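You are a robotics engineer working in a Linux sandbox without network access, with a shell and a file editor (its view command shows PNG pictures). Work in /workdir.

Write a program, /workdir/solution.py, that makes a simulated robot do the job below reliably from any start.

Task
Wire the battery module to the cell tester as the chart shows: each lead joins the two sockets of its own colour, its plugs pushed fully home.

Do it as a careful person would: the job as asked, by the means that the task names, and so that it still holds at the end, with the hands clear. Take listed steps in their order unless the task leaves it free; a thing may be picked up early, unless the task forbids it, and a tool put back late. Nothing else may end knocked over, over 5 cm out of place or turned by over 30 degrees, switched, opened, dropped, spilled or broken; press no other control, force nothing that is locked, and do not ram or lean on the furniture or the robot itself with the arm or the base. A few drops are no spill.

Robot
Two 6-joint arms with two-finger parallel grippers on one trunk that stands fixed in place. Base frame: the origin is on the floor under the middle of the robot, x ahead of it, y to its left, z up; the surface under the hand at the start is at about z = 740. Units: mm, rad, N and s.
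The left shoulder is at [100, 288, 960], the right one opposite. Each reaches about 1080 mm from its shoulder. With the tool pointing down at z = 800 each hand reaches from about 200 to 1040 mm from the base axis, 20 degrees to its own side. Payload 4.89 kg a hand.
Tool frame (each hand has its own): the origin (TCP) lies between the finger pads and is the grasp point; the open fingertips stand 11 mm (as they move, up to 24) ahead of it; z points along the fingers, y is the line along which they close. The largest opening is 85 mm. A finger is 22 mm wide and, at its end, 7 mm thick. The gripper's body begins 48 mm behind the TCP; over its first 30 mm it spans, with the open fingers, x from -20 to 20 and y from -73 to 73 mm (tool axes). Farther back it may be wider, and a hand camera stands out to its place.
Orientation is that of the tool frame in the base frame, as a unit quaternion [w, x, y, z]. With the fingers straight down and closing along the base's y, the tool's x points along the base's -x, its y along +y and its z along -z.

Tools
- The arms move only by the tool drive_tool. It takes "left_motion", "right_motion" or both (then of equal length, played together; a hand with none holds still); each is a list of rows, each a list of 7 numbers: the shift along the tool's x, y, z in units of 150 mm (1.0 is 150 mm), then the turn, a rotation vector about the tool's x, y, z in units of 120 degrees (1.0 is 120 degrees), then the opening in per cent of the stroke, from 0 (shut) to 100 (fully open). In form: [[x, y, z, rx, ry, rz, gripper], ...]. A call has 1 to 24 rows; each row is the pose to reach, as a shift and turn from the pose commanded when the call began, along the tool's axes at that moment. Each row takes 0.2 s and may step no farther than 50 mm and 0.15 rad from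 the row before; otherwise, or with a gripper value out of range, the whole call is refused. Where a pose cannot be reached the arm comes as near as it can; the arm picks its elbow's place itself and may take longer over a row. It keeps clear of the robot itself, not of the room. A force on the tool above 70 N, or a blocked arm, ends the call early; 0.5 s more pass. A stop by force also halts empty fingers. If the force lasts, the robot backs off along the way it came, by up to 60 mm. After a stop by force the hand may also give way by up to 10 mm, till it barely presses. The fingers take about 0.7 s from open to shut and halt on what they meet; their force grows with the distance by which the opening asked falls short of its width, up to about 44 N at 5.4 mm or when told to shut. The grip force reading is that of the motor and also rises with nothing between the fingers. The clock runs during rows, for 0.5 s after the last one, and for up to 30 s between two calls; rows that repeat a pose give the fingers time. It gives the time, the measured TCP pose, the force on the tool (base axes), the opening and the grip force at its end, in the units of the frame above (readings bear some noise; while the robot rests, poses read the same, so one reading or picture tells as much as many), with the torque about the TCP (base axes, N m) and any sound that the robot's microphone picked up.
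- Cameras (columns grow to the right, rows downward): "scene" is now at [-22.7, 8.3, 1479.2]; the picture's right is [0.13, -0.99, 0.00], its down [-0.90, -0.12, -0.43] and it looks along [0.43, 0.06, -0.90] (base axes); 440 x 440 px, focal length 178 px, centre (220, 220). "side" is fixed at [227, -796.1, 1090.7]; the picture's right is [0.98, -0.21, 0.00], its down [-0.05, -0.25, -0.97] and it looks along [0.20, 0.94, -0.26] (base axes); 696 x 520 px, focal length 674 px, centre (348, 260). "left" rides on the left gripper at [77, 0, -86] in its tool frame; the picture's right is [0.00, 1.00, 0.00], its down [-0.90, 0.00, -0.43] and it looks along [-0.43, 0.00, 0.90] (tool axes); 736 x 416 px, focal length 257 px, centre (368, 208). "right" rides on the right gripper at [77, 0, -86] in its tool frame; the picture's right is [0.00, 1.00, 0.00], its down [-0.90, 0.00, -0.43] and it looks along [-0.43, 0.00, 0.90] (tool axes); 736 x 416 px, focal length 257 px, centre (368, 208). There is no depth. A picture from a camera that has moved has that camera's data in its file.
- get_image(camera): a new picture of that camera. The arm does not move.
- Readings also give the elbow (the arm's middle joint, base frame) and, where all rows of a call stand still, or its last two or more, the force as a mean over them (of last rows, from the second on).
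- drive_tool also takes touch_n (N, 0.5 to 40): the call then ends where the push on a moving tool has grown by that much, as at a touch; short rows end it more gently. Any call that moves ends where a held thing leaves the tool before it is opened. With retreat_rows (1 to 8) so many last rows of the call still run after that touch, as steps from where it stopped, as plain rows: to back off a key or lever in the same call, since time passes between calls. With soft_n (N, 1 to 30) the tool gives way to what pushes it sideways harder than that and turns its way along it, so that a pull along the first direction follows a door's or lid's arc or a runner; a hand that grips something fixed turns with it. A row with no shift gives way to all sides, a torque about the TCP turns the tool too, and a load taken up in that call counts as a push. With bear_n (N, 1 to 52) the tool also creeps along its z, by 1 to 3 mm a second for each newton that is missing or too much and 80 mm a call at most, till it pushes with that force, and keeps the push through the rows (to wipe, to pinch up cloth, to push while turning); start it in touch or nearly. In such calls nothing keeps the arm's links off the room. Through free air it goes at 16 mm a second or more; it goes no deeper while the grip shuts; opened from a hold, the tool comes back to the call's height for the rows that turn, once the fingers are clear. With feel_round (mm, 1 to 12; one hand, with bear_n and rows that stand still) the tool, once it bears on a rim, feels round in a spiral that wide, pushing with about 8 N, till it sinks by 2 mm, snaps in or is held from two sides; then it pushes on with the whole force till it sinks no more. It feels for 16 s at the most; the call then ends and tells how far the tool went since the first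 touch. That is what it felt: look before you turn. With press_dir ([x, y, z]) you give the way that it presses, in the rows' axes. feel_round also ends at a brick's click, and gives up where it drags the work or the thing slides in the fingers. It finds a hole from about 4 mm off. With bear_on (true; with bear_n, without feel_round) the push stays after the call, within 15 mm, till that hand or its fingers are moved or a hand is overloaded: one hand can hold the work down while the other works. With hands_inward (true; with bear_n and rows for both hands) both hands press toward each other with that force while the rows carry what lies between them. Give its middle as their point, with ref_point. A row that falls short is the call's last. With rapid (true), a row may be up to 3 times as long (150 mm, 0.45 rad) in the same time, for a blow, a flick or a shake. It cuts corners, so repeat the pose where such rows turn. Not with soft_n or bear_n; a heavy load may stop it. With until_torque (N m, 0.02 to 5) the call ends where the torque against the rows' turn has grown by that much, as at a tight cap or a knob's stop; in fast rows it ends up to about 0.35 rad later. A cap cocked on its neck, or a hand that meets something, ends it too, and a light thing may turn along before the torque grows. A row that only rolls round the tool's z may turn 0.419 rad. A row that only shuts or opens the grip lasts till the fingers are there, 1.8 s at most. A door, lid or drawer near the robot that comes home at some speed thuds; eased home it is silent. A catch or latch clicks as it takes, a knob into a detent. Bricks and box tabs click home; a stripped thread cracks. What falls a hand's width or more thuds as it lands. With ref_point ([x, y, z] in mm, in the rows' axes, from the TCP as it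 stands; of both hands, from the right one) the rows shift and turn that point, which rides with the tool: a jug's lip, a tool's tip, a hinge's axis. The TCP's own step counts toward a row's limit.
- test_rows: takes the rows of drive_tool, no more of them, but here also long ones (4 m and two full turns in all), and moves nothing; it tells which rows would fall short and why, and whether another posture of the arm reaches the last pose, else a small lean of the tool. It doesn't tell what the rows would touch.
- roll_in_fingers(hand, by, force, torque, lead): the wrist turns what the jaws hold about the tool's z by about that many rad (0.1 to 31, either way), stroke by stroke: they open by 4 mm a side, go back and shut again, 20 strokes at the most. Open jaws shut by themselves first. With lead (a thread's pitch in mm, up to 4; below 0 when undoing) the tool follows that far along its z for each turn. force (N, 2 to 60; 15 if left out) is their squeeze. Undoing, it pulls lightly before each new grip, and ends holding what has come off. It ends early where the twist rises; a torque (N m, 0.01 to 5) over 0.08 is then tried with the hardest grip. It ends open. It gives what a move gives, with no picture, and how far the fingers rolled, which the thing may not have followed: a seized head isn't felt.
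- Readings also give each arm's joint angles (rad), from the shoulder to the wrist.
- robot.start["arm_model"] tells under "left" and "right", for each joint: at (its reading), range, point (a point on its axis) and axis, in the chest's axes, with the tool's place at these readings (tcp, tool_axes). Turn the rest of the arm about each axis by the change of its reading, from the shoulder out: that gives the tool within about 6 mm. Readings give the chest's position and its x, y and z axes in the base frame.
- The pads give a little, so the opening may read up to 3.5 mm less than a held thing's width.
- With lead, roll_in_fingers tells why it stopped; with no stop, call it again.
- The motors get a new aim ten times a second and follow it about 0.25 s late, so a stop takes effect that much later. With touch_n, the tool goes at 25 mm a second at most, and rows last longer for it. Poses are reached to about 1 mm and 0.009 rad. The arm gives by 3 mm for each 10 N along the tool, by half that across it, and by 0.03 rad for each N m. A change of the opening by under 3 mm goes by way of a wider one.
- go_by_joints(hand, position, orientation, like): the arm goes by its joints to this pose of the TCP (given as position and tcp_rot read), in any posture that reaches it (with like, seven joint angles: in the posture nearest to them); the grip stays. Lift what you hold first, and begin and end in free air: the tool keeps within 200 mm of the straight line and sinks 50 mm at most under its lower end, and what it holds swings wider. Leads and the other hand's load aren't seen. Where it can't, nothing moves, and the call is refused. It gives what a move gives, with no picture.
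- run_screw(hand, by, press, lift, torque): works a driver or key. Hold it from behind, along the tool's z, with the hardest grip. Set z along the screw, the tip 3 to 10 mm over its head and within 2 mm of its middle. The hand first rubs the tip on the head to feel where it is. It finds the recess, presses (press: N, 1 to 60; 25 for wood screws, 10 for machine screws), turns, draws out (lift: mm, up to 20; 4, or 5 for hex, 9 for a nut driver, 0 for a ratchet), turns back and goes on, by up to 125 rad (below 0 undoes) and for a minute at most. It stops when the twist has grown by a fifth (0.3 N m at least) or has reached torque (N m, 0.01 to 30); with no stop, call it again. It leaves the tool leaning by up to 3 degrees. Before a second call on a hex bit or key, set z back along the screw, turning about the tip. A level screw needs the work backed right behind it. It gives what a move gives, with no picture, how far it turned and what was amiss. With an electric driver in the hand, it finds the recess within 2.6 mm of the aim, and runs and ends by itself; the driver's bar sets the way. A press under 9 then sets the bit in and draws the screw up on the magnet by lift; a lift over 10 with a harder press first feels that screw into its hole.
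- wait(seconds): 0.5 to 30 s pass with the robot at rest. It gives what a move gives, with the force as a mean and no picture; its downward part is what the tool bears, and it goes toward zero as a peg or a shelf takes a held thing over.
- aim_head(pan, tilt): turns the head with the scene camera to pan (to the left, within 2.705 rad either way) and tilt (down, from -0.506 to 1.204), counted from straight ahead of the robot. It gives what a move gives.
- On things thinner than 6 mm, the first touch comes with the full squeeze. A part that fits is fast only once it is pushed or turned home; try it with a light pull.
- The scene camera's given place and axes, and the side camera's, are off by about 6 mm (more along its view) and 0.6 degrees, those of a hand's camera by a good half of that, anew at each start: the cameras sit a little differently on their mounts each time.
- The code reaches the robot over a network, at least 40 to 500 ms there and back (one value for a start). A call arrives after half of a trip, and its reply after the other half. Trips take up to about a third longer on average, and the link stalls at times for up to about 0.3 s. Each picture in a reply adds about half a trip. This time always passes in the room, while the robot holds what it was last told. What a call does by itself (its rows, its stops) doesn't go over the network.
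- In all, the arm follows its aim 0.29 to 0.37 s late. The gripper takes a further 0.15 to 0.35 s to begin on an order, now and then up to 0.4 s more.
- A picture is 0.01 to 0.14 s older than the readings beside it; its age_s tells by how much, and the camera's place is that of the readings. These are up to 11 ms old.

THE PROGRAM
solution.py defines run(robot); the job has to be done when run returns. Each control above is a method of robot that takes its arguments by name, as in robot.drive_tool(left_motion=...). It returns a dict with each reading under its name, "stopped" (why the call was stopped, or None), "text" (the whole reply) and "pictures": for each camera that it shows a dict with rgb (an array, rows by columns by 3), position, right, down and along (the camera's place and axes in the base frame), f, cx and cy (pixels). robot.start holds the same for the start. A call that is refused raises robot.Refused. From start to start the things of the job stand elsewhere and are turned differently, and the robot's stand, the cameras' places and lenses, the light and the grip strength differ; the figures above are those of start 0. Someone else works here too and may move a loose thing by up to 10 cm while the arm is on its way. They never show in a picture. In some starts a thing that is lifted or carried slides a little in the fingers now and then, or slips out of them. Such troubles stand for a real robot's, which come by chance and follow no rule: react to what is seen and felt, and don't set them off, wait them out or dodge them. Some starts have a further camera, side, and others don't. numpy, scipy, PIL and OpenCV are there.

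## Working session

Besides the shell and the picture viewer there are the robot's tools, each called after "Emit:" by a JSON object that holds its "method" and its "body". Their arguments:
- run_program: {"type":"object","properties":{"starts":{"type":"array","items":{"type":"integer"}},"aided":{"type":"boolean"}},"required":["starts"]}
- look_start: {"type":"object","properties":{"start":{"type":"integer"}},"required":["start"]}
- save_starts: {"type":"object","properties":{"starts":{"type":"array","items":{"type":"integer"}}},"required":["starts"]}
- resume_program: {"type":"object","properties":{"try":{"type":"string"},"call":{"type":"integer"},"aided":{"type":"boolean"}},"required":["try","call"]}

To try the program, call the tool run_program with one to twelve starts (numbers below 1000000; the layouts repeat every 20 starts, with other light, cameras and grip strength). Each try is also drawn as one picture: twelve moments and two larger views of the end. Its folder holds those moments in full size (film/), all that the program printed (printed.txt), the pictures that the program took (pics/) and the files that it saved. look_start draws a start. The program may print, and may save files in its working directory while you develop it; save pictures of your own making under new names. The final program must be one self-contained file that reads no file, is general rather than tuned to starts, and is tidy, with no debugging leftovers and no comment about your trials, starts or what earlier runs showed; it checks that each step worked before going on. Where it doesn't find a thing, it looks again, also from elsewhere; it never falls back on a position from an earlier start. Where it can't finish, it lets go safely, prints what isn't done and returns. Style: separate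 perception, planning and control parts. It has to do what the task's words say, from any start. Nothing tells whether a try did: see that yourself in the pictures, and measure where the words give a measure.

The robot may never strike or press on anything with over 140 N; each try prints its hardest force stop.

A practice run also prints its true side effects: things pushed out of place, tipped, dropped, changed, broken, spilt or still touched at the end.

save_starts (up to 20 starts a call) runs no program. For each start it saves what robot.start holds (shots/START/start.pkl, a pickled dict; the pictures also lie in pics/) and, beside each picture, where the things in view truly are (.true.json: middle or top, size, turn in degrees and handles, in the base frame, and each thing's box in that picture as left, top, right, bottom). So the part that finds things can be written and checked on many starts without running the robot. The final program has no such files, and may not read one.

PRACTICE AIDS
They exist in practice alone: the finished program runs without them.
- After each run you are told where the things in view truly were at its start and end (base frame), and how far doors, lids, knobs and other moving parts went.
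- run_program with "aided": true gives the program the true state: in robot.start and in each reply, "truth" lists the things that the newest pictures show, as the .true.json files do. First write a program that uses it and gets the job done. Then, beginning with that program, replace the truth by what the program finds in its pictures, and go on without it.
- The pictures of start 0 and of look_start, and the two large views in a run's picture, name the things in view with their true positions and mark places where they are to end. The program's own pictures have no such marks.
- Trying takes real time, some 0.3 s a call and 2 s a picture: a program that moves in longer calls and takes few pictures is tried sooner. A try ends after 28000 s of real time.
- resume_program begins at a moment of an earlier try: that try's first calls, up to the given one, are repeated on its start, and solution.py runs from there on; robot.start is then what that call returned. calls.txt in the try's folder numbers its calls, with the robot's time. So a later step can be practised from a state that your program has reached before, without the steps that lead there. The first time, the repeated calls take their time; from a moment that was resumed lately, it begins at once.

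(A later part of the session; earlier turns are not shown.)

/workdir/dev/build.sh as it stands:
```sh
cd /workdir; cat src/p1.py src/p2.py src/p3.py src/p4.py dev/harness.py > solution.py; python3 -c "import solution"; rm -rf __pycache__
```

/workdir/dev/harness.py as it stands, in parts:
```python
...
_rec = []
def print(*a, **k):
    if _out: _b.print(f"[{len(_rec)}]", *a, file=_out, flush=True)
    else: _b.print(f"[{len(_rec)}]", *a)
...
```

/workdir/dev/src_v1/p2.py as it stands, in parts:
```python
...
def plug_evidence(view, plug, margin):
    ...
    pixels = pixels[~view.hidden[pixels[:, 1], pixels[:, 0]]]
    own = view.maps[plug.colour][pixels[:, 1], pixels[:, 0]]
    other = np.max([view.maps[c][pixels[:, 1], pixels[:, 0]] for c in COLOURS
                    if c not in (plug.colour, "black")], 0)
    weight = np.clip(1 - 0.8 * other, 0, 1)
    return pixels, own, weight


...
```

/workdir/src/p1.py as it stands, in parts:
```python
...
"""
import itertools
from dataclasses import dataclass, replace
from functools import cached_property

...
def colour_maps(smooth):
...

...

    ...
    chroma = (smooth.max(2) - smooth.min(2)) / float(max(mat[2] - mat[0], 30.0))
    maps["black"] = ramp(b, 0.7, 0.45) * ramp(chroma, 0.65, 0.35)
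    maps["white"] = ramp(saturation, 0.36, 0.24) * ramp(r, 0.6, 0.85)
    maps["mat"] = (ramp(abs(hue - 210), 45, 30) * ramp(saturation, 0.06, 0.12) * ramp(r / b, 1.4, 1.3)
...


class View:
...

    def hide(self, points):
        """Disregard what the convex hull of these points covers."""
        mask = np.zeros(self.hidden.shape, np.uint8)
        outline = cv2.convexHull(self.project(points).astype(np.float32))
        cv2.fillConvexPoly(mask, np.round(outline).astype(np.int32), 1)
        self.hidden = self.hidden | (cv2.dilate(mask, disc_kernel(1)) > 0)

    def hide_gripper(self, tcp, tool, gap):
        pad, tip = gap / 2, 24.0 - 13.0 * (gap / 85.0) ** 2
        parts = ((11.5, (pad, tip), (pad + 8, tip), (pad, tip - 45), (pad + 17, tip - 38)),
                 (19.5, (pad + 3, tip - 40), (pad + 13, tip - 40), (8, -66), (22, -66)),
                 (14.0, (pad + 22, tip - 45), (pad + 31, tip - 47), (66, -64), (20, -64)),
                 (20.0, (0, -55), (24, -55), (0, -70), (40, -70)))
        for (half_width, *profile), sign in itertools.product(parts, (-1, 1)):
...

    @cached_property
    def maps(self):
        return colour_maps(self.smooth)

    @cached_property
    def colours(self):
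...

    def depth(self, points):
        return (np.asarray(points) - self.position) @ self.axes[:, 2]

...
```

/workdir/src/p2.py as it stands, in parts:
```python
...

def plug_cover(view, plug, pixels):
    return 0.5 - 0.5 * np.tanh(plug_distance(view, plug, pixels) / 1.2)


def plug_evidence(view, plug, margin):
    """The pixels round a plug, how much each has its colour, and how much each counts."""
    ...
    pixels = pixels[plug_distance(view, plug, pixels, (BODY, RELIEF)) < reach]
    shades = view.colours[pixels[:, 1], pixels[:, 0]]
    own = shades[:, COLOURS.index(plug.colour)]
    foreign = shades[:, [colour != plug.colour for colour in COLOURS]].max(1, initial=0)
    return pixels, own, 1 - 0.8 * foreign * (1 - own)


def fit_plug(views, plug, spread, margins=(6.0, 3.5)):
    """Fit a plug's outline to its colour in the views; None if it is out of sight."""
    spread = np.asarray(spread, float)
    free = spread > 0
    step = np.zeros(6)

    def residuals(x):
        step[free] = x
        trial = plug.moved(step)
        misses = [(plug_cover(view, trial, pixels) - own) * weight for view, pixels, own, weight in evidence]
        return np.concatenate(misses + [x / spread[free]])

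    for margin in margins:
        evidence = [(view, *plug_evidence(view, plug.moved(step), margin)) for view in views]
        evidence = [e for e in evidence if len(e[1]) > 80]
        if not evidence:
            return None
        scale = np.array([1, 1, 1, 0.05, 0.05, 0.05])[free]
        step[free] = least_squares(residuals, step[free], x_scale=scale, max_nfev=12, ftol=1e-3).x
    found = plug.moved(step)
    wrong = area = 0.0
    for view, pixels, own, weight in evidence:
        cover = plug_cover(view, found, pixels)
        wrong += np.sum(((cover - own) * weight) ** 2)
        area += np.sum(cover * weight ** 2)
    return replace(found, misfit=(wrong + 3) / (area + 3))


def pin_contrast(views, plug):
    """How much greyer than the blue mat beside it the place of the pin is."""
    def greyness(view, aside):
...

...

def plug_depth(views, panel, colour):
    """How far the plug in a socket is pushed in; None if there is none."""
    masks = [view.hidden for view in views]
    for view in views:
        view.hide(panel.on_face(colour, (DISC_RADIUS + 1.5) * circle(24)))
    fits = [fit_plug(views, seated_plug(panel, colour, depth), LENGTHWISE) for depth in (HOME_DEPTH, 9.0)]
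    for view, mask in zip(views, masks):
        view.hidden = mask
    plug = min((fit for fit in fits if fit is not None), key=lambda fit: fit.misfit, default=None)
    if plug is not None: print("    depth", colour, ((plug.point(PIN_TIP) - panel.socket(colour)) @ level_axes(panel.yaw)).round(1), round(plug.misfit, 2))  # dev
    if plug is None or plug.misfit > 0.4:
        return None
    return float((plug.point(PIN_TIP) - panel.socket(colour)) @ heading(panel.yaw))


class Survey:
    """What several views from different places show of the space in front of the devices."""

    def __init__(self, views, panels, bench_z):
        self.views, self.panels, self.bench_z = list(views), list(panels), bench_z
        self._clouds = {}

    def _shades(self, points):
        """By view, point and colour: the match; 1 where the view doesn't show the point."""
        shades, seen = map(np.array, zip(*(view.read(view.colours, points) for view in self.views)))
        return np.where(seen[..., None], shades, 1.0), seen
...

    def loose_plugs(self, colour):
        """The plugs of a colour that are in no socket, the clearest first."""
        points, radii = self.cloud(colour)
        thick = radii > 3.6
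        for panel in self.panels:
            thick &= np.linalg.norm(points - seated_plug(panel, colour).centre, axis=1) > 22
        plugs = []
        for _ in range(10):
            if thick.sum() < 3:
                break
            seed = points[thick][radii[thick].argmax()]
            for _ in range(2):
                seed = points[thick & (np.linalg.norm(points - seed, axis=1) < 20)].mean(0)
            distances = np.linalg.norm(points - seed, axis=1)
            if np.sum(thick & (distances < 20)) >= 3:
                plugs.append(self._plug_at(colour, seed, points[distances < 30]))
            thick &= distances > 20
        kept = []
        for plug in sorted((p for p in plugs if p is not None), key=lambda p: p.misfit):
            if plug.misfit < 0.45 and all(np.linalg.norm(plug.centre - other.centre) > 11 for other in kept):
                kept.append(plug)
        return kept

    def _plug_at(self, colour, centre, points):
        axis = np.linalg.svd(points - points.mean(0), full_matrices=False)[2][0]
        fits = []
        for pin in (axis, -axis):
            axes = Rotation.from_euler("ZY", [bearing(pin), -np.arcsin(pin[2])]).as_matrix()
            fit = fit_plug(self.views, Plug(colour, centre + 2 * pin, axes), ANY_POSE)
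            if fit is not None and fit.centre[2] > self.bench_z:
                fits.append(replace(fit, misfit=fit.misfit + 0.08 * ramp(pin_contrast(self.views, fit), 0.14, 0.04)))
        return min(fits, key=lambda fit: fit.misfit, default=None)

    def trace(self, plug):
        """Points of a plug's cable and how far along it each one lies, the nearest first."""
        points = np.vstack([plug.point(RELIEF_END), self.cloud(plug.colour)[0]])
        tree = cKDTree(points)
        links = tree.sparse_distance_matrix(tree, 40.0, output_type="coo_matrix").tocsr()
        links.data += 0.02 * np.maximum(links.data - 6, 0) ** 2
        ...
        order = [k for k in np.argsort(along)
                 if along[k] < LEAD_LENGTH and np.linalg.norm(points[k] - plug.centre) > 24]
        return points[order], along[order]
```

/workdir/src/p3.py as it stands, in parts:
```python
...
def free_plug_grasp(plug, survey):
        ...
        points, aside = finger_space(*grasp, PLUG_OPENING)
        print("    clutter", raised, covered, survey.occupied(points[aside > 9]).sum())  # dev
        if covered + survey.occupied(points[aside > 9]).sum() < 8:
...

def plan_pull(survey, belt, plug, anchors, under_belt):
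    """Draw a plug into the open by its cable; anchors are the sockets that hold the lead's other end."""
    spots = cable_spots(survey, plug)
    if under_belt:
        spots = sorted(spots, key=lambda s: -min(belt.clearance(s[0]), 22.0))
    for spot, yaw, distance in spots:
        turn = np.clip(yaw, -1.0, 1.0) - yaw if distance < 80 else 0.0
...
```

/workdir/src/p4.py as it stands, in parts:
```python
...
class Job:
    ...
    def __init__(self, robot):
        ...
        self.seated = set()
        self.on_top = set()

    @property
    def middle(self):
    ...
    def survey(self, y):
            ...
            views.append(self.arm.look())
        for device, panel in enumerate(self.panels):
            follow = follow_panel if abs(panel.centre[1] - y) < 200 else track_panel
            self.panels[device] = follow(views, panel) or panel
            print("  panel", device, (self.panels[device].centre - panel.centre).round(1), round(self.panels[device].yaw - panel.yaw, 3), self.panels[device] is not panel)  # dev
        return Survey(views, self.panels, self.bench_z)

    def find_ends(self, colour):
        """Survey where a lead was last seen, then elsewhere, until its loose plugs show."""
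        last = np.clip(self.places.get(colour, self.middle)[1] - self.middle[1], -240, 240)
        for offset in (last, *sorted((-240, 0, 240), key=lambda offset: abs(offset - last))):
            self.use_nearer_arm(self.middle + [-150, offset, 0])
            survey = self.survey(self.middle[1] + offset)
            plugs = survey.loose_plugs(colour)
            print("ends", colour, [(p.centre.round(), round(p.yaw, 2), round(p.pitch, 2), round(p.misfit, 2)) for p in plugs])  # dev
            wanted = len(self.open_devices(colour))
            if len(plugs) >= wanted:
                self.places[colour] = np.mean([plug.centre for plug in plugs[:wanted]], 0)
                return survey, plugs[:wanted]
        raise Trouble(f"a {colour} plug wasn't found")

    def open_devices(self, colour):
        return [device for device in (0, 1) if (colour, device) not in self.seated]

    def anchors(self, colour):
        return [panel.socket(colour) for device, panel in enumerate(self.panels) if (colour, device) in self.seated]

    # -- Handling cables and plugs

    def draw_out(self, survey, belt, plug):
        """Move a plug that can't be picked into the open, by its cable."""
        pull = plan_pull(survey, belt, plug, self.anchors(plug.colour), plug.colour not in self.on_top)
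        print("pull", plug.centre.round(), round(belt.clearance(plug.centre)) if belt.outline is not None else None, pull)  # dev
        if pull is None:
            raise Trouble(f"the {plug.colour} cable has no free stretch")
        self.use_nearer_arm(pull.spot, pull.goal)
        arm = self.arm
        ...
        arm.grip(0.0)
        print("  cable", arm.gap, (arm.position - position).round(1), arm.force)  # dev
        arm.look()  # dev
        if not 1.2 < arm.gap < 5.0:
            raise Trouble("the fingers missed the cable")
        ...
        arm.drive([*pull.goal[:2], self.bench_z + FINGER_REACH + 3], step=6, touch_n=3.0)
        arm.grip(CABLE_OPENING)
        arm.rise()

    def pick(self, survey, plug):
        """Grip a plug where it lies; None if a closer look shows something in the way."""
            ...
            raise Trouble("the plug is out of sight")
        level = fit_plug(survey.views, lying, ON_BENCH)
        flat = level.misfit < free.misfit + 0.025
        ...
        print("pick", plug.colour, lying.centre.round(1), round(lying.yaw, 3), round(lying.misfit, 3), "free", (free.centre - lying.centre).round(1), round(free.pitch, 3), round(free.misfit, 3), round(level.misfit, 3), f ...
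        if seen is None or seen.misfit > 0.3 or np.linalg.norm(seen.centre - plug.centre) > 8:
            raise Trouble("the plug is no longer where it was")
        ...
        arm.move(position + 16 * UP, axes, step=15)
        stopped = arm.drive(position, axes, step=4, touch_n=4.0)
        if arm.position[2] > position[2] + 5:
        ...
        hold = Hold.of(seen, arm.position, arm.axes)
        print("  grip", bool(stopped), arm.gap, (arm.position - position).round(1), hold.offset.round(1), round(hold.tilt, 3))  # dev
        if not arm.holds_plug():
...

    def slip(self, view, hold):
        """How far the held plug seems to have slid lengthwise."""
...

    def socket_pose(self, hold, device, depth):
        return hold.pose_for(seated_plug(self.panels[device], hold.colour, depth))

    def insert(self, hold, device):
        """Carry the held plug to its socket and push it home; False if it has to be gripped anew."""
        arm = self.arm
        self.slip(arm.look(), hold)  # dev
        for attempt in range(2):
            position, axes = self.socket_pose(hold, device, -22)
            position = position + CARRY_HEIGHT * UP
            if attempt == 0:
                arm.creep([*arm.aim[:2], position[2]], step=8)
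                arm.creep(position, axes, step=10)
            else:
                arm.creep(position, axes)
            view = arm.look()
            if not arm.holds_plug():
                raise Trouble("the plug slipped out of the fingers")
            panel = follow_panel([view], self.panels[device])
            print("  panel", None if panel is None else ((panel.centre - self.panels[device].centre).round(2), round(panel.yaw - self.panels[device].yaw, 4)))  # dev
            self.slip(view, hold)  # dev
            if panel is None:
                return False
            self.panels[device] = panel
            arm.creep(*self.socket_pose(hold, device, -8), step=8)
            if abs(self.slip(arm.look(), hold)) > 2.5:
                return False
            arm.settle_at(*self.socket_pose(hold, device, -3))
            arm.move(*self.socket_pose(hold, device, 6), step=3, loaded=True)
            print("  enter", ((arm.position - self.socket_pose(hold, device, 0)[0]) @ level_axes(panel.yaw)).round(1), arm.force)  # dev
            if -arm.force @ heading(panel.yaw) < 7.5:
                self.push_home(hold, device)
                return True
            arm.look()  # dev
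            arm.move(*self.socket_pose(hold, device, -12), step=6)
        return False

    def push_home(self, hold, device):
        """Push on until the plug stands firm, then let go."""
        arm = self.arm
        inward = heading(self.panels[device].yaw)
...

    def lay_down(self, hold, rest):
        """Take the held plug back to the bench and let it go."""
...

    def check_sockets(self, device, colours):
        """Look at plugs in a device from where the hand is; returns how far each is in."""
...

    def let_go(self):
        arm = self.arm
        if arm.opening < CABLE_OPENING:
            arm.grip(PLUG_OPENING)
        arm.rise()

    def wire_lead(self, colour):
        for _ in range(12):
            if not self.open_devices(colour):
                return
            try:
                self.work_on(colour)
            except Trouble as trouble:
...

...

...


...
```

View /workdir/dev/a.png

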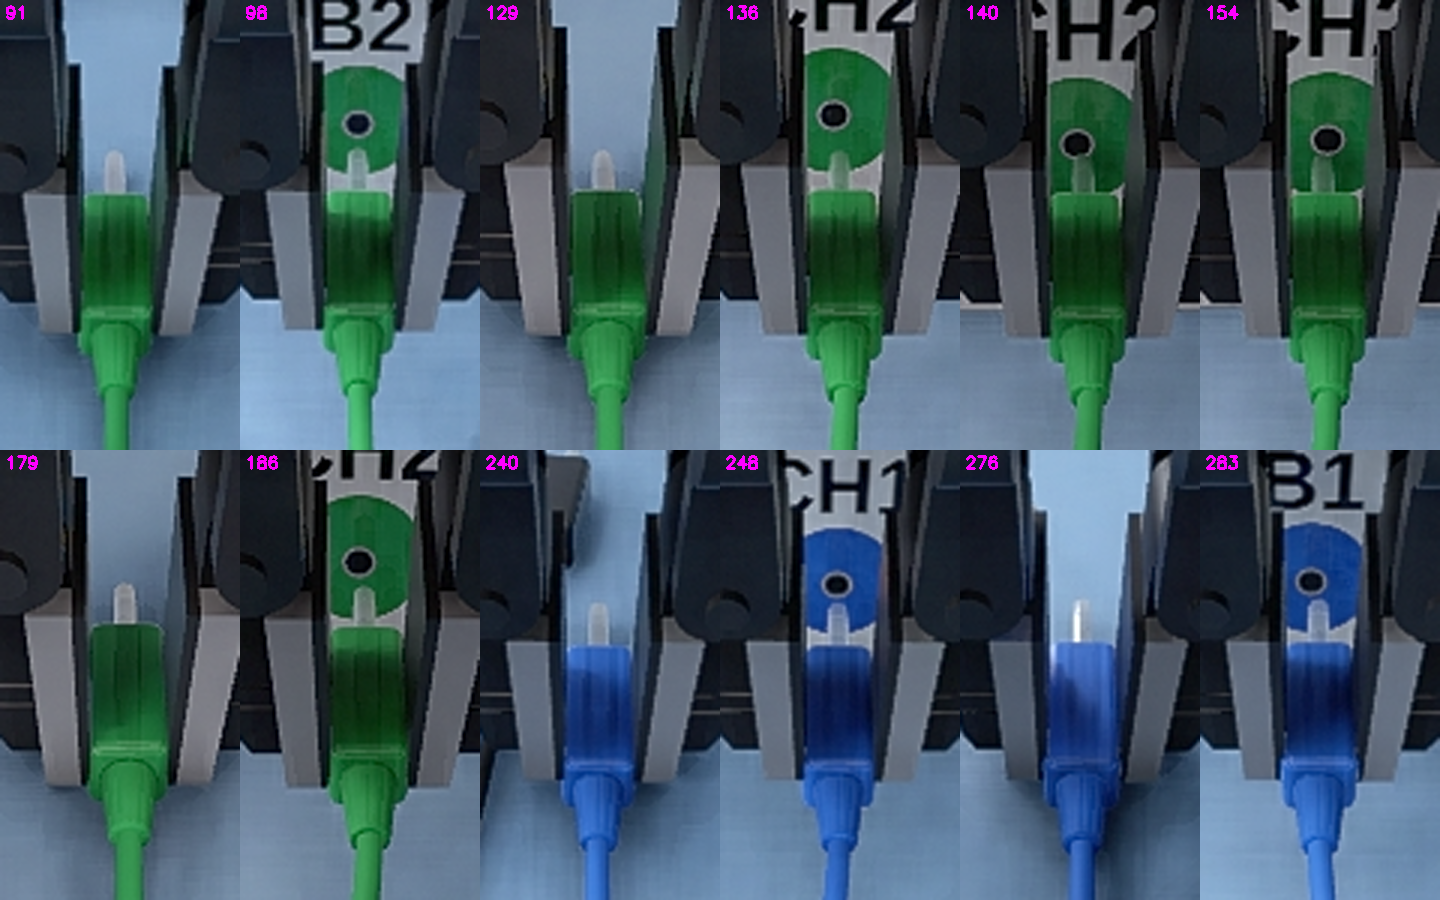

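```bash
cd /workdir && python3 - <<'E'
p=open('src/p1.py').read()
p=p.replace("""    maps["black"] = ramp(b, 0.7, 0.45) * ramp(chroma, 0.65, 0.35)
""","""    fringe = cv2.dilate(np.maximum(maps["red"], maps["yellow"]), disc_kernel(2))
    maps["black"] = ramp(b, 0.7, 0.45) * ramp(chroma, 0.65, 0.35) * (1 - fringe)
""")
open('src/p1.py','w').write(p)
p=open('src/p2.py').read()
a=p.index('def plug_cover'); b=p.index('def plug_evidence')
p=p[:a]+'''def plug_cover(view, plug, pixels, bloom):
    """How much of each pixel the plug covers, if blur widens its outline by bloom."""
    return 0.5 - 0.5 * np.tanh((plug_distance(view, plug, pixels) - bloom) / 1.2)


'''+p[b:]
a=p.index('def fit_plug'); b=p.index('def pin_contrast')
p=p[:a]+'''def fit_plug(views, plug, spread, margins=(6.0, 3.5)):
    """Fit a plug's outline to its colour in the views; None if it is out of sight."""
    spread = np.array([*spread, 0.7])
    free = spread > 0
    step = np.zeros(7)

    def residuals(x):
        step[free] = x
        trial = plug.moved(step[:6])
        misses = [(plug_cover(view, trial, pixels, step[6]) - own) * weight
                  for view, pixels, own, weight in evidence]
        return np.concatenate(misses + [x / spread[free]])

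    for margin in margins:
        evidence = [(view, *plug_evidence(view, plug.moved(step[:6]), margin)) for view in views]
        evidence = [e for e in evidence if len(e[1]) > 80]
        if not evidence:
            return None
        scale = np.array([1, 1, 1, 0.05, 0.05, 0.05, 0.3])[free]
        step[free] = least_squares(residuals, step[free], x_scale=scale, max_nfev=12, ftol=1e-3).x
    found = plug.moved(step[:6])
    wrong = area = 3.0
    for view, pixels, own, weight in evidence:
        cover = plug_cover(view, found, pixels, np.clip(step[6], -0.6, 1.2))
        wrong += np.sum(((cover - own) * weight) ** 2)
        area += np.sum(cover * weight ** 2)
    return replace(found, misfit=wrong / area)


'''+p[b:]
a=p.index('    def loose_plugs'); b=p.index('    def _plug_at')
p=p[:a]+'''    def loose_plugs(self, colour):
        """The plugs of a colour that are in no socket, the clearest first."""
        points = self.cloud(colour)[0]
        fits = [self._plug_at(colour, lump, points[np.linalg.norm(points - lump, axis=1) < 30])
                for lump in self._lumps(colour)[:7]]
        fits = sorted((fit for fit in fits if fit is not None and fit.misfit < 0.45), key=lambda fit: fit.misfit)
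        seated = [seated_plug(panel, colour).point(RELIEF_END) for panel in self.panels]
        plugs = []
        for fit in fits:
            cable, along = self.trace(fit)
            other_ends = seated + [plug.point(RELIEF_END) for plug in plugs]
            joined = any((np.linalg.norm(cable[along > 250] - end, axis=1) < 30).any() for end in other_ends)
            clear = fit.misfit < 0.15 and np.sum(along < 130) > 25
            if (clear or joined) and all(np.linalg.norm(fit.centre - plug.centre) > 11 for plug in plugs):
                plugs.append(fit)
        return plugs

    def _lumps(self, colour):
        """Places where a lead is thicker than its cable, the most pluglike first."""
        points, radii = self.cloud(colour)
        thick = radii > 3.6
        for panel in self.panels:
            thick &= np.linalg.norm(points - seated_plug(panel, colour).centre, axis=1) > 24
        lumps = []
        while thick.any():
            centre = points[thick][radii[thick].argmax()]
            for _ in range(2):
                members = thick & (np.linalg.norm(points - centre, axis=1) < 20)
                centre = points[members].mean(0)
            thick &= ~members
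            distances = np.linalg.norm(points - centre, axis=1)
            around = (distances > 28) & (distances < 90)
            cable, clutter = np.sum(around & (radii < 3)), np.sum(around & (radii > 4.5))
            if members.sum() >= 3:
                lumps.append((min(members.sum(), 25) + min(cable, 50) - 0.5 * clutter, centre))
        return [centre for _, centre in sorted(lumps, key=lambda lump: -lump[0])]

'''+p[b:]
p=p.replace("if along[k] < LEAD_LENGTH and","if along[k] < 1.5 * LEAD_LENGTH and")
open('src/p2.py','w').write(p)
E
cat > dev/t4.py <<'E'
# t4.py run [colour]: loose plugs at every recorded survey
exec(open('/workdir/dev/common.py').read())
import re
def fmt(p): return f"({p.centre[0]:.0f},{p.centre[1]:.0f},{p.centre[2]:.1f} y{p.yaw:.2f} p{p.pitch:.2f} m{p.misfit:.2f})"
d=glob.glob('runs/'+sys.argv[1])[0]; R=Run(sys.argv[1]); n={}
for l in open(d+'/out.txt'):
    m=re.match(r'\[(\d+)\] ends (\w+)',l)
    if m and (len(sys.argv)<3 or m[2] in sys.argv[2:]):
        n[m[2]]=n.get(m[2],0)+1
        if n[m[2]]>5: continue
        t=time.time(); S=R.survey(int(m[1])); print(m[1],m[2],*[fmt(p) for p in S.loose_plugs(m[2])],round(time.time()-t,1))
E
python3 dev/t4.py 006_start0 > /tmp/a.txt & python3 dev/t4.py 006_start3; wait; cat /tmp/a.txt
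```

```text
84 green (471,-80,745.9 y-0.00 p0.04 m0.04) (472,-192,745.3 y-0.01 p0.00 m0.04) 4.2
132 green (473,-5,745.0 y-0.05 p0.02 m0.04) (471,-178,745.8 y-0.61 p0.01 m0.04) 5.3
169 green (470,-171,745.8 y-0.90 p-0.01 m0.04) 2.9
205 blue (449,95,744.5 y-0.03 p-0.00 m0.03) (455,208,745.4 y-0.03 p-0.00 m0.03) 1.9
230 blue (369,140,745.3 y-0.04 p0.01 m0.02) (455,207,745.3 y-0.04 p-0.01 m0.03) 4.7
270 blue (450,188,745.7 y1.02 p-0.04 m0.03) (528,-124,785.8 y0.12 p0.10 m0.13) 2.6
305 yellow (472,-224,745.4 y-0.08 p0.01 m0.05) (478,-112,746.4 y-0.04 p0.05 m0.18) 2.3
330 yellow (471,-224,745.4 y0.01 p0.03 m0.04) (403,-151,745.6 y0.06 p0.00 m0.05) 2.0
361 yellow (471,-224,745.7 y0.03 p0.02 m0.04) (324,-99,744.8 y0.41 p-0.10 m0.14) 5.1
399 yellow (468,-209,746.2 y-1.04 p-0.01 m0.04) 1.5
438 black (490,254,744.8 y-0.20 p0.02 m0.04) (469,144,744.4 y-0.19 p0.05 m0.04) (540,544,768.8 y0.30 p-0.39 m0.11) 12.1
459 black (469,143,743.8 y-0.19 p0.03 m0.04) (489,254,745.4 y-0.20 p0.05 m0.04) (498,408,756.9 y-0.14 p0.42 m0.07) 8.7
468 black (469,144,744.1 y-0.18 p0.04 m0.03) (489,254,745.2 y-0.20 p0.07 m0.04) (497,408,757.4 y-0.17 p0.46 m0.07) (542,414,748.3 y-0.10 p0.35 m0.09) 8.5
489 black (469,144,744.0 y-0.20 p0.01 m0.03) (489,254,745.5 y-0.19 p0.03 m0.04) (555,413,752.4 y-0.13 p0.64 m0.15) 7.4
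514 black (384,118,743.5 y-0.38 p-0.00 m0.03) (489,254,745.2 y-0.19 p0.04 m0.04) (499,411,754.0 y-0.07 p0.34 m0.15) (553,412,755.4 y-0.17 p0.82 m0.15) 7.5
641 red 2.4
666 red (362,-95,743.7 y-0.20 p-0.00 m0.03) 1.3
691 red (363,-94,745.0 y-0.34 p-0.01 m0.04) (369,20,746.1 y-0.03 p-0.01 m0.04) 1.0
727 red (369,-99,745.2 y-0.87 p0.01 m0.04) 0.8
82 green (430,47,745.4 y-0.14 p-0.00 m0.04) (413,-64,745.2 y-0.15 p0.02 m0.04) 4.6
118 green (415,-62,745.6 y-0.66 p0.04 m0.05) 1.9
170 green (402,-93,746.3 y-0.88 p-0.01 m0.04) 4.3
206 blue (458,253,745.1 y0.00 p0.02 m0.03) (459,141,744.0 y0.00 p-0.02 m0.09) 3.2
231 blue (380,184,744.8 y0.09 p0.00 m0.02) (458,253,745.4 y0.00 p0.02 m0.03) 4.9
267 blue (454,249,744.7 y1.06 p-0.00 m0.03) 1.5
303 black (446,312,744.5 y0.03 p0.02 m0.04) (487,166,749.8 y-0.13 p-0.19 m0.05) 8.2
324 black (489,165,748.3 y-0.14 p-0.22 m0.03) (446,311,745.2 y0.03 p0.05 m0.04) 9.6
349 black (368,165,744.1 y-0.04 p-0.04 m0.03) (444,310,745.6 y0.23 p0.05 m0.04) 8.5
370 black (368,165,744.4 y-0.04 p-0.04 m0.03) (444,310,745.8 y0.23 p0.04 m0.04) (483,505,766.6 y-2.45 p-0.44 m0.09) (507,465,748.4 y2.90 p-0.19 m0.12) 7.1
391 black (368,165,744.3 y-0.04 p-0.05 m0.03) (443,310,745.9 y0.23 p0.05 m0.04) 8.8
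545 yellow (501,-190,745.5 y0.25 p0.02 m0.05) (528,-298,745.2 y0.27 p0.05 m0.05) 1.8
580 yellow (490,-190,745.7 y-1.09 p-0.02 m0.05) 2.0
615 red (472,0,745.2 y0.01 p0.02 m0.05) (471,113,745.8 y-0.00 p0.05 m0.10) 3.8
641 red (368,-49,744.8 y0.16 p-0.02 m0.04) (452,103,746.9 y0.38 p0.02 m0.07) 2.6
668 red (354,117,744.5 y0.09 p-0.02 m0.04) (371,-47,744.8 y-0.05 p-0.01 m0.04) 2.8
703 red (361,121,745.0 y0.96 p0.02 m0.05) 2.4
```

```bash
cd /workdir && python3 dev/sv.py 006_start3 641 red; grep -E "^\[(6[0-9][0-9])\]" runs/006_start3/out.txt | grep -v panel | cut -c1-200 | head -12
```

```text
red 902 []
[601] ends black [(array([538., 408., 761.]), 2.86, -0.85, 0.21), (array([363., 419., 743.]), -1.39, 0.69, 0.26), (array([356., 470., 753.]), 1.44, -0.25, 0.42), (array([355., 494., 753.]), -1.54, 0.2
[601] pull [538. 408. 761.] 232 None
[601] black lead: the black cable has no free stretch
[610] ends black [(array([547., 562., 761.]), -3.13, 0.31, 0.29), (array([241.,  78., 740.]), 1.54, 0.02, 0.3), (array([362., 415., 748.]), 0.6, -1.01, 0.31), (array([241.,  58., 747.]), 1.57, 0.21, 0
[610] pull [547. 562. 761.] 385 None
[610] black lead: the black cable has no free stretch
[619] ends black [(array([546., 561., 761.]), -0.6, -0.34, 0.24), (array([364., 416., 744.]), -2.17, 0.86, 0.27), (array([355., 496., 755.]), -1.57, 0.35, 0.44)]
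[619] pull [364. 416. 744.] 278 Pull(spot=array([351.13712457, 453.38411596, 760.2057769 ]), yaw=1.5387477111812498, lift=14.0, goal=array([276.13712457, 453.38411596, 760.2057769 ]), turn=0.0)
[627]   cable 0.2 [-0.3  0.1  3.1] [-0.4  0.   0.2]
[629] black lead: the fingers missed the cable
[641] ends red [(array([438., -48., 746.]), -0.05, 0.08, 0.19), (array([446.,  63., 744.]), -0.08, 0.02, 0.26)]
[641] pull [438. -48. 746.] -17 Pull(spot=array([390.40776033, -45.00616689, 742.62343218]), yaw=-0.05544075363181644, lift=14.0, goal=array([312.46547398, -90.00616689, 742.62343218]), turn=0.0)
```

View /workdir/dev/a.png

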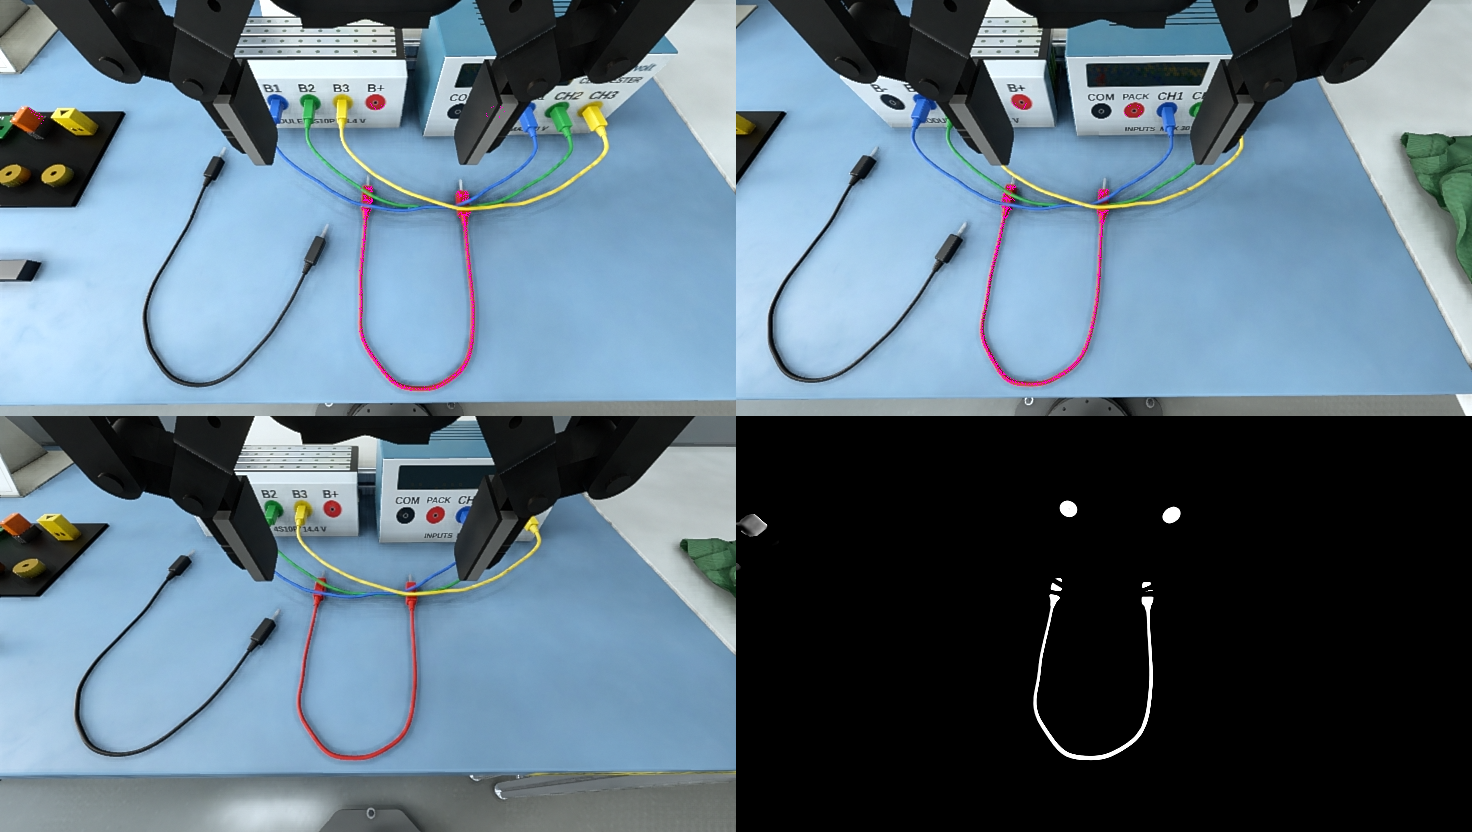

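```bash
cd /workdir && python3 - <<'E'
p=open('src/p1.py').read()
p=p.replace("""    def depth(self, points):""","""    @cached_property
    def widened_colours(self):
        return cv2.dilate(self.colours, disc_kernel(1))

    def depth(self, points):""")
open('src/p1.py','w').write(p)
p=open('src/p2.py').read()
p=p.replace("""    shades = view.colours[pixels[:, 1], pixels[:, 0]]
    own = shades[:, COLOURS.index(plug.colour)]
    foreign = shades[:, [colour != plug.colour for colour in COLOURS]].max(1, initial=0)
""","""    own = view.maps[plug.colour][pixels[:, 1], pixels[:, 0]]
    others = [colour != plug.colour for colour in COLOURS]
    foreign = view.widened_colours[pixels[:, 1], pixels[:, 0]][:, others].max(1)
""")
a=p.index('def plug_depth'); b=p.index('class Survey')
p=p[:a]+'''def plug_depth(views, panel, colour):
    """How far the plug in a socket is pushed in: 0 if there is none, None if it can't be told."""
    views = [view.without(panel.on_face(colour, (DISC_RADIUS + 1.5) * circle(24))) for view in views]
    fits = [fit_plug(views, seated_plug(panel, colour, depth), LENGTHWISE) for depth in (HOME_DEPTH, 9.0)]
    plug = min((fit for fit in fits if fit is not None), key=lambda fit: fit.misfit, default=None)
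    if plug is None:
        return None
    depth = float((plug.point(PIN_TIP) - panel.socket(colour)) @ heading(panel.yaw))
    print("  depth", colour, depth, plug.misfit)  # dev
    if plug.misfit > 0.5 or not 2 < depth < HOME_DEPTH + 5:
        return 0.0
    return depth if plug.misfit < 0.25 else None


def slip_in_hand(view, expected):
    """How far a held plug's rear end is from where it should be, lengthwise."""
    view = view.without(expected.place(lattice([2.0, 60.0], [-14.0, 14.0], [6.0]).reshape(-1, 3)))
    seen = fit_plug([view], expected, LENGTHWISE)
    if seen is not None: print("  slip", (seen.centre - expected.centre) @ expected.axes[:, :2], seen.misfit)  # dev
    if seen is None or seen.misfit > 0.45:
        return np.inf
    return float((seen.centre - expected.centre) @ expected.axes[:, 0])


'''+p[b:]
a=p.index('    def loose_plugs'); b=p.index('    def _lumps')
p=p[:a]+'''    def loose_plugs(self, colour):
        """The plugs of a colour that are in no socket, the clearest first."""
        points = self.cloud(colour)[0]
        seated = [seated_plug(panel, colour) for panel in self.panels]
        fits = [self._plug_at(colour, lump, points[np.linalg.norm(points - lump, axis=1) < 30])
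                for lump in self._lumps(colour)[:6]]
        likely = []
        for fit in sorted((fit for fit in fits if fit is not None and fit.misfit < 0.45), key=lambda fit: fit.misfit):
            if all(np.linalg.norm(fit.centre - other.centre) > 13 for other in seated + likely):
                likely.append(fit)
        return [plug for plug in likely if self._is_lead_end(plug, seated + likely)]

    def _is_lead_end(self, plug, others):
        """True if a cable leaves the plug, and either its outline is clear or the cable ends in another plug."""
        angles = circle(24)
        ring = plug.centre + 26 * np.column_stack([angles, np.zeros(len(angles))])
        bench = [np.maximum(view.maps["mat"], view.maps["white"]) for view in self.views]
        if np.max([np.multiply(*view.read(b, ring)) for view, b in zip(self.views, bench)], 0).mean() < 0.55:
            return False
        cable, along = self.trace(plug)
        far = cable[along > 0.7 * LEAD_LENGTH]
        joined = any((np.linalg.norm(far - other.point(RELIEF_END), axis=1) < 25).any() for other in others)
        return np.sum(along < 150) > 30 and (joined or plug.misfit < 0.15)

'''+p[b:]
open('src/p2.py','w').write(p)
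p=open('src/p1.py').read()
a=p.index('    def hide(self'); b=p.index('    def hide_gripper')
p=p[:a]+'''    def hide(self, points):
        """Disregard what the convex hull of these points covers."""
        mask = np.zeros(self.hidden.shape, np.uint8)
        outline = cv2.convexHull(self.project(points).astype(np.float32))
        cv2.fillConvexPoly(mask, np.round(outline).astype(np.int32), 1)
        self.hidden = self.hidden | (cv2.dilate(mask, disc_kernel(1)) > 0)

    def without(self, points):
        view = copy(self)
        view.hide(points)
        return view

'''+p[b:]
p=p.replace("import itertools\n","import itertools\nfrom copy import copy\n")
open('src/p1.py','w').write(p)

p=open('src/p3.py').read()
p=p.replace("""print("    clutter", raised, covered, survey.occupied(points[aside > 9]).sum())""","""covered + survey.occupied(points[aside > 9]).sum() and print("  clutter", raised, covered, survey.occupied(points[aside > 9]).sum())""")
p=p.replace('''def plan_pull(survey, belt, plug, anchors, under_belt):
    """Draw a plug into the open by its cable; anchors are the sockets that hold the lead's other end."""
    spots = cable_spots(survey, plug)
    if under_belt:
        spots = sorted(spots, key=lambda s: -min(belt.clearance(s[0]), 22.0))
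    for spot, yaw, distance in spots:''','''def plan_pull(survey, belt, plug, anchors, under_belt, failed_spots):
    """Draw a plug into the open by its cable; anchors are the sockets that hold the lead's other end."""
    def rank(stretch):
        tried = any(np.linalg.norm(stretch[0] - spot) < 15 for spot in failed_spots)
        return tried, under_belt * -min(belt.clearance(stretch[0]), 22.0)

    for spot, yaw, distance in sorted(cable_spots(survey, plug), key=rank):
        if under_belt and belt.clearance(spot) < 0 and not failed_spots:
            continue''')
open('src/p3.py','w').write(p)

p=open('src/p4.py').read()
p=p.replace("""        self.on_top = set()
""","""        self.on_top = set()
        self.failed_spots = []
""")
a=p.index('        for device, panel in enumerate(self.panels):\n            follow ='); b=p.index('    def open_devices')
p=p[:a]+'''        for device, panel in enumerate(self.panels):
            follow = follow_panel if abs(panel.centre[1] - y) < 200 else track_panel
            found = follow(views, panel)
            if found is not None and np.linalg.norm(found.centre - panel.centre) > 2:
                print("  device moved", device, found.centre - panel.centre, found.yaw - panel.yaw)  # dev
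                self.panels[device] = found
        return Survey(views, self.panels, self.bench_z)

    def find_ends(self, colour):
        """Survey where a lead was last seen, then elsewhere, until its loose plugs show."""
        last = np.clip(self.places.get(colour, self.middle)[1] - self.middle[1], -240, 240)
        for offset in (last, *sorted((-240, 0, 240), key=lambda offset: abs(offset - last))):
            self.use_nearer_arm(self.middle + [-150, offset, 0])
            survey = self.survey(self.middle[1] + offset)
            plugs = survey.loose_plugs(colour)
            print("ends", colour, *[(*p.centre, p.yaw, p.pitch, p.misfit) for p in plugs])  # dev
            if len(plugs) != len(self.open_devices(colour)):
                for device in (0, 1):
                    self.note_depth(survey.views, device, colour)
            wanted = len(self.open_devices(colour))
            if len(plugs) >= wanted:
                return survey, plugs[:wanted]
        raise Trouble("a plug wasn't found")

    def note_depth(self, views, device, colour):
        """Note from pictures whether a socket holds its plug; returns how far that is in, or None."""
        depth = plug_depth(views, self.panels[device], colour)
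        if depth:
            self.seated.add((colour, device))
        elif depth is not None:
            self.seated.discard((colour, device))
        return depth

'''+p[b:]
p=p.replace("""        pull = plan_pull(survey, belt, plug, self.anchors(plug.colour), plug.colour not in self.on_top)
        print("pull", plug.centre.round(), round(belt.clearance(plug.centre)) if belt.outline is not None else None, pull)  # dev
        if pull is None:
            raise Trouble(f"the {plug.colour} cable has no free stretch")
""","""        pull = plan_pull(survey, belt, plug, self.anchors(plug.colour), plug.colour not in self.on_top,
                         self.failed_spots)
        print("pull", plug.centre, belt.clearance(plug.centre), pull and (*pull.spot, pull.yaw, pull.lift, *pull.goal[:2], pull.turn))  # dev
        self.failed_spots.append(plug.centre if pull is None else pull.spot)
        if pull is None:
            raise Trouble("the cable has no free stretch")
""")
p=p.replace("""        print("  cable", arm.gap, (arm.position - position).round(1), arm.force)  # dev
        arm.look()  # dev
        if not 1.2 < arm.gap < 5.0:""","""        print("  cable", arm.gap, arm.position - position)  # dev
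        if not 0.9 < arm.gap < 5.0:""")
p=p.replace("""        arm.grip(CABLE_OPENING)
        arm.rise()
""","""        arm.grip(CABLE_OPENING)
        arm.rise()
        self.failed_spots.clear()
""")
a=p.index('        level = fit_plug'); b=p.index('        if seen is None or seen.misfit > 0.3')
p=p[:a]+'''        flat = free.centre[2] - lying.centre[2] < 2.5 and abs(free.pitch) < 0.11
        seen = lying if flat else fit_plug([near], free, (1, 1, 0, 0, 0, 0))
        print("pick", plug.colour, lying.centre[:2], lying.yaw, lying.misfit, "free", free.centre - lying.centre, free.pitch, free.misfit, flat)  # dev
'''+p[b:]
p=p.replace("""bool(stopped), arm.gap, (arm.position - position).round(1), hold.offset.round(1), round(hold.tilt, 3))""","""arm.gap, arm.position - position)""").replace("        stopped = arm.drive(position, axes, step=4, touch_n=4.0)","        arm.drive(position, axes, step=4, touch_n=4.0)")
a=p.index('    def slip(self'); b=p.index('    def lay_down')
p=p[:a]+'''    def socket_pose(self, hold, device, depth):
        return hold.pose_for(seated_plug(self.panels[device], hold.colour, depth))

    def carry(self, hold, device):
        """Bring the held plug in front of its socket, aiming by a fresh look at the device."""
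        arm = self.arm
        position, axes = self.socket_pose(hold, device, -22)
        arm.creep([*arm.aim[:2], position[2] + CARRY_HEIGHT], step=8)
        for _ in range(3):
            position, axes = self.socket_pose(hold, device, -22)
            arm.creep(position + CARRY_HEIGHT * UP, axes, step=10)
            before, panel = self.panels[device], follow_panel([arm.look()], self.panels[device])
            if panel is None:
                raise Trouble("the sockets aren't where they were")
            print("  panel", (panel.centre - before.centre)[:2], panel.yaw - before.yaw)  # dev
            self.panels[device] = panel
            if np.linalg.norm(panel.socket(hold.colour) - before.socket(hold.colour)) < 6:
                break
        arm.creep(*self.socket_pose(hold, device, -8), step=8)
        slip = slip_in_hand(arm.look(), hold.plug(arm.position, arm.axes))
        if abs(slip) > 2.5 or not arm.holds_plug():
            raise Trouble("the plug has slid in the fingers")

    def enter(self, hold, device):
        """Set the pin into its hole, feeling round for it if it meets the front instead."""
        arm = self.arm
        inward = heading(self.panels[device].yaw)
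        at_front, axes = self.socket_pose(hold, device, 0)
        arm.settle_at(at_front - 3 * inward, axes)
        arm.move(at_front + 6 * inward, axes, step=3, loaded=True)
        print("  enter", (arm.position - at_front) @ level_axes(self.panels[device].yaw), arm.force)  # dev
        if -arm.force @ inward < 7.5:
            return
        arm.look()  # dev
        touched = arm.position
        arm.move(touched + 1.5 * inward, loaded=True)
        arm.drive(hold=1, bear_n=13.0, feel_round=5.0, press_dir=(axes.T @ inward).tolist())
        print("  felt", (arm.position - at_front) @ level_axes(self.panels[device].yaw), arm.force)  # dev
        arm.look()  # dev
        if (arm.position - touched) @ inward < 8:
            arm.move(arm.position - 14 * inward, step=4)
            raise Trouble("the pin didn't find its hole")

    def push_home(self, hold, device):
        """Push the held plug on until it stands firm, and let it go."""
        arm = self.arm
        inward = heading(self.panels[device].yaw)
        way = (self.socket_pose(hold, device, HOME_DEPTH + 6)[0] - arm.aim) @ inward
        for length in (max(way, 5), 3, 4, 4):
            arm.move(arm.aim + length * inward, step=3, loaded=True)
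            print("  push", (arm.position - self.socket_pose(hold, device, 0)[0]) @ inward, arm.force)  # dev
            if -arm.force @ inward > 16:
                break
        arm.move(arm.position, step=3, loaded=True)
        arm.grip(PLUG_OPENING)
        arm.rise(850.0)

    def push_again(self, colour, device, depth):
        """Grip a plug that stands out of its socket and push it home."""
        plug = seated_plug(self.panels[device], colour, depth)
        position, axes = plug_grasp(plug, self.bench_z)
        self.arm.travel(position + 45 * UP, axes, PLUG_OPENING)
        self.arm.creep(position, axes)
        self.arm.grip(0.0)
        if not self.arm.holds_plug():
            raise Trouble("the fingers didn't close on the plug alone")
        self.push_home(Hold.of(plug, self.arm.position, self.arm.axes), device)

'''+p[b:]
a=p.index('    def check_sockets')
p=p[:a]+'''    def let_go(self):
        """Open the fingers and rise; where a cable hangs on the hand, slip out sideways."""
        arm = self.arm
        if arm.opening < CABLE_OPENING:
            arm.grip(PLUG_OPENING)
        for aside in (15, -30, 15):
            low = arm.aim
            try:
                return arm.rise()
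            except Trouble:
                arm.drive(low, step=6)
                arm.drive(low + [-8, aside, 0], opening=30.0, step=4, touch_n=3.0)
        return arm.rise()

    # -- The job

    def work_on(self, colour):
        """One step toward having a lead wired: free a plug, or plug one in."""
        survey, plugs = self.find_ends(colour)
        if not plugs:
            return
        self.places[colour] = np.mean([plug.centre for plug in plugs], 0)
        belt = Belt(survey, [c for c in COLOURS if not self.open_devices(c)])
        for plug in plugs:
            covered = colour not in self.on_top and belt.clearance(plug.centre) < 12
            if covered or not can_reach_plug(plug, survey):
                self.draw_out(survey, belt, plug)
                return
        plug, device = next_connection(plugs, self.open_devices(colour), self.panels)
        self.use_nearer_arm(plug.centre, self.panels[device].socket(colour))
        hold = self.pick(survey, plug)
        if hold is None:
            self.draw_out(survey, belt, plug)
            return
        self.on_top.add(colour)
        try:
            self.carry(hold, device)
            self.enter(hold, device)
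        except Trouble as trouble:
            print("!", trouble, self.arm.gap, self.arm.position, self.arm.force)  # dev
            self.arm.look()  # dev
            if self.arm.holds_plug():
                self.lay_down(hold, plan_rest(survey, belt, plug, self.anchors(colour)))
            raise
        self.push_home(hold, device)
        self.seated.add((colour, device))
        view = self.arm.look()
        self.panels[device] = follow_panel([view], self.panels[device]) or self.panels[device]
        self.note_depth([view], device, colour)

    def attempt(self, step, *arguments):
        try:
            step(*arguments)
        except Trouble as trouble:
            print(f"Trying again: {trouble}")
            self.let_go()

    def wire_lead(self, colour):
        self.failed_spots.clear()
        for _ in range(12):
            if self.open_devices(colour):
                self.attempt(self.work_on, colour)

    def inspect(self, device):
        """Look at all five sockets of a device; returns the plugs that stand out, with their depths."""
        panel = self.panels[device]
        self.use_nearer_arm(panel.centre)
        views = []
        for aside in (35, -35):
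            position = panel.centre + level_axes(panel.yaw) @ [-65, aside, 122]
            self.arm.travel(position, tool_axes(panel.yaw, 0.1), 85.0)
            views.append(self.arm.look())
        self.panels[device] = follow_panel(views, panel) or panel
        depths = {colour: self.note_depth(views, device, colour) for colour in COLOURS}
        return [(colour, device, depth) for colour, depth in depths.items() if depth and depth < HOME_DEPTH - 2.5]

    def wire(self):
        """Wire, inspect and mend until all is right; returns what isn't done."""
        self.set_up()
        order = lead_order(self.places, self.panels)
        print(order, list(self.places))  # dev
        proud = []
        for _ in range(3):
            for plug in proud:
                self.attempt(self.push_again, *plug)
            for colour in order:
                self.wire_lead(colour)
            proud = self.inspect(0) + self.inspect(1)
            if len(self.seated) == 2 * len(COLOURS) and not proud:
                break
        self.survey(self.middle[1])  # dev
        print("panels", *[(*p.centre, p.yaw) for p in self.panels])  # dev
        return ([f"the {c} plug isn't in the {DEVICES[d]}" for c in COLOURS for d in self.open_devices(c)]
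                + [f"the {c} plug isn't fully home in the {DEVICES[d]}" for c, d, _ in proud])


def run(robot):
    job = Job(robot)
    try:
        left_over = job.wire()
    except (Trouble, robot.Refused) as trouble:
        left_over = [f"the wiring was given up: {trouble}"]
    try:
        if job.arm is not None:
            job.let_go()
            job.arm.park()
    except (Trouble, robot.Refused) as trouble:
        left_over.append(f"the hand isn't clear: {trouble}")
    print("Not done: " + "; ".join(left_over) if left_over else "All five leads are wired.")
'''
open('src/p4.py','w').write(p)
h=open('dev/harness.py').read()
h=h.replace('''def print(*a, **k):
''','''def _f(x):
    if isinstance(x, (float, np.floating)): return f"{x:.2f}".replace("0.", ".") if abs(x) < 1 else f"{x:.1f}" if abs(x) < 100 else f"{x:.0f}"
    if isinstance(x, (tuple, list, np.ndarray)): return "(" + " ".join(_f(y) for y in x) + ")"
    return str(x)
def print(*a, **k):
    if a and a[0] != "calibration": a = [_f(x) for x in a]
''')
open('dev/harness.py','w').write(h)
E
python3 dev/t4.py 006_start0 black red > /tmp/a.txt & python3 dev/t4.py 006_start3 black red blue; wait; cat /tmp/a.txt; sh dev/build.sh
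```

```text
205 blue (449,95,744.5 y-0.03 p-0.00 m0.03) (455,208,745.4 y-0.03 p-0.00 m0.03) 2.0
230 blue (369,140,745.3 y-0.04 p0.01 m0.02) (455,207,745.3 y-0.04 p-0.01 m0.03) 4.1
270 blue (450,188,745.7 y1.02 p-0.04 m0.03) 3.0
438 black (469,144,744.4 y-0.19 p0.04 m0.04) (490,254,744.8 y-0.20 p0.02 m0.04) 10.3
459 black (469,143,743.8 y-0.19 p0.03 m0.04) (489,254,745.4 y-0.20 p0.05 m0.04) 6.7
468 black (469,144,744.1 y-0.19 p0.04 m0.03) (489,254,745.2 y-0.20 p0.07 m0.04) 8.1
489 black (469,144,744.0 y-0.20 p0.01 m0.03) (489,254,745.5 y-0.19 p0.03 m0.04) 5.7
514 black (384,118,743.5 y-0.38 p-0.00 m0.03) (489,254,745.2 y-0.19 p0.04 m0.04) 5.6
641 red (439,-48,744.5 y-0.06 p0.02 m0.13) (446,64,745.0 y-0.06 p0.01 m0.18) 4.2
666 red (362,-95,743.7 y-0.20 p-0.00 m0.03) 1.0
691 red (363,-94,745.0 y-0.34 p-0.01 m0.04) (369,20,746.1 y-0.03 p-0.01 m0.04) 0.9
727 red (369,-99,745.2 y-0.87 p0.01 m0.04) 0.9
303 black (446,312,744.5 y0.03 p0.02 m0.04) (487,166,749.7 y-0.14 p-0.20 m0.05) 8.1
324 black (489,165,748.3 y-0.14 p-0.22 m0.03) (446,311,745.2 y0.03 p0.05 m0.04) 7.6
349 black (368,165,744.1 y-0.04 p-0.04 m0.03) (444,310,745.6 y0.22 p0.04 m0.04) 8.7
370 black (368,165,744.4 y-0.04 p-0.04 m0.03) (444,310,745.7 y0.23 p0.04 m0.04) 7.5
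391 black (368,165,744.3 y-0.04 p-0.05 m0.03) (443,310,745.9 y0.23 p0.05 m0.04) 7.2
615 red (472,0,745.1 y0.01 p0.03 m0.05) (471,113,745.9 y-0.00 p0.05 m0.06) 3.6
641 red (368,-49,744.8 y0.16 p-0.02 m0.04) (452,103,746.7 y0.37 p0.06 m0.05) 2.7
668 red (354,117,744.5 y0.09 p-0.02 m0.04) (371,-47,744.8 y-0.05 p-0.01 m0.04) 2.0
703 red (361,121,745.0 y0.96 p0.02 m0.05) 2.1
```

```bash
cd /workdir && python3 - <<'E'
exec(open('/workdir/dev/common.py').read())
R=Run('006_start3'); S=R.survey(666); pts,r=S.cloud('red')
for l in S._lumps('red'):
    f=S._plug_at('red',l,pts[np.linalg.norm(pts-l,axis=1)<30]); print(l.round(),f and (f.centre.round(),f.yaw,f.pitch,f.misfit))
    if f: c,a=S.trace(f); print(a.max(),(a<150).sum())
E
```

```text
[362. -95. 743.] (array([362., -95., 744.]), -0.20349446454321213, -0.0031992086858125914, 0.0331315822295477)
142.75207164851483 247
[434.  65. 748.] (array([446.,  64., 744.]), -0.05964663437329641, 0.003910852372816947, 0.17167990819691836)
221.59291176743145 179
```

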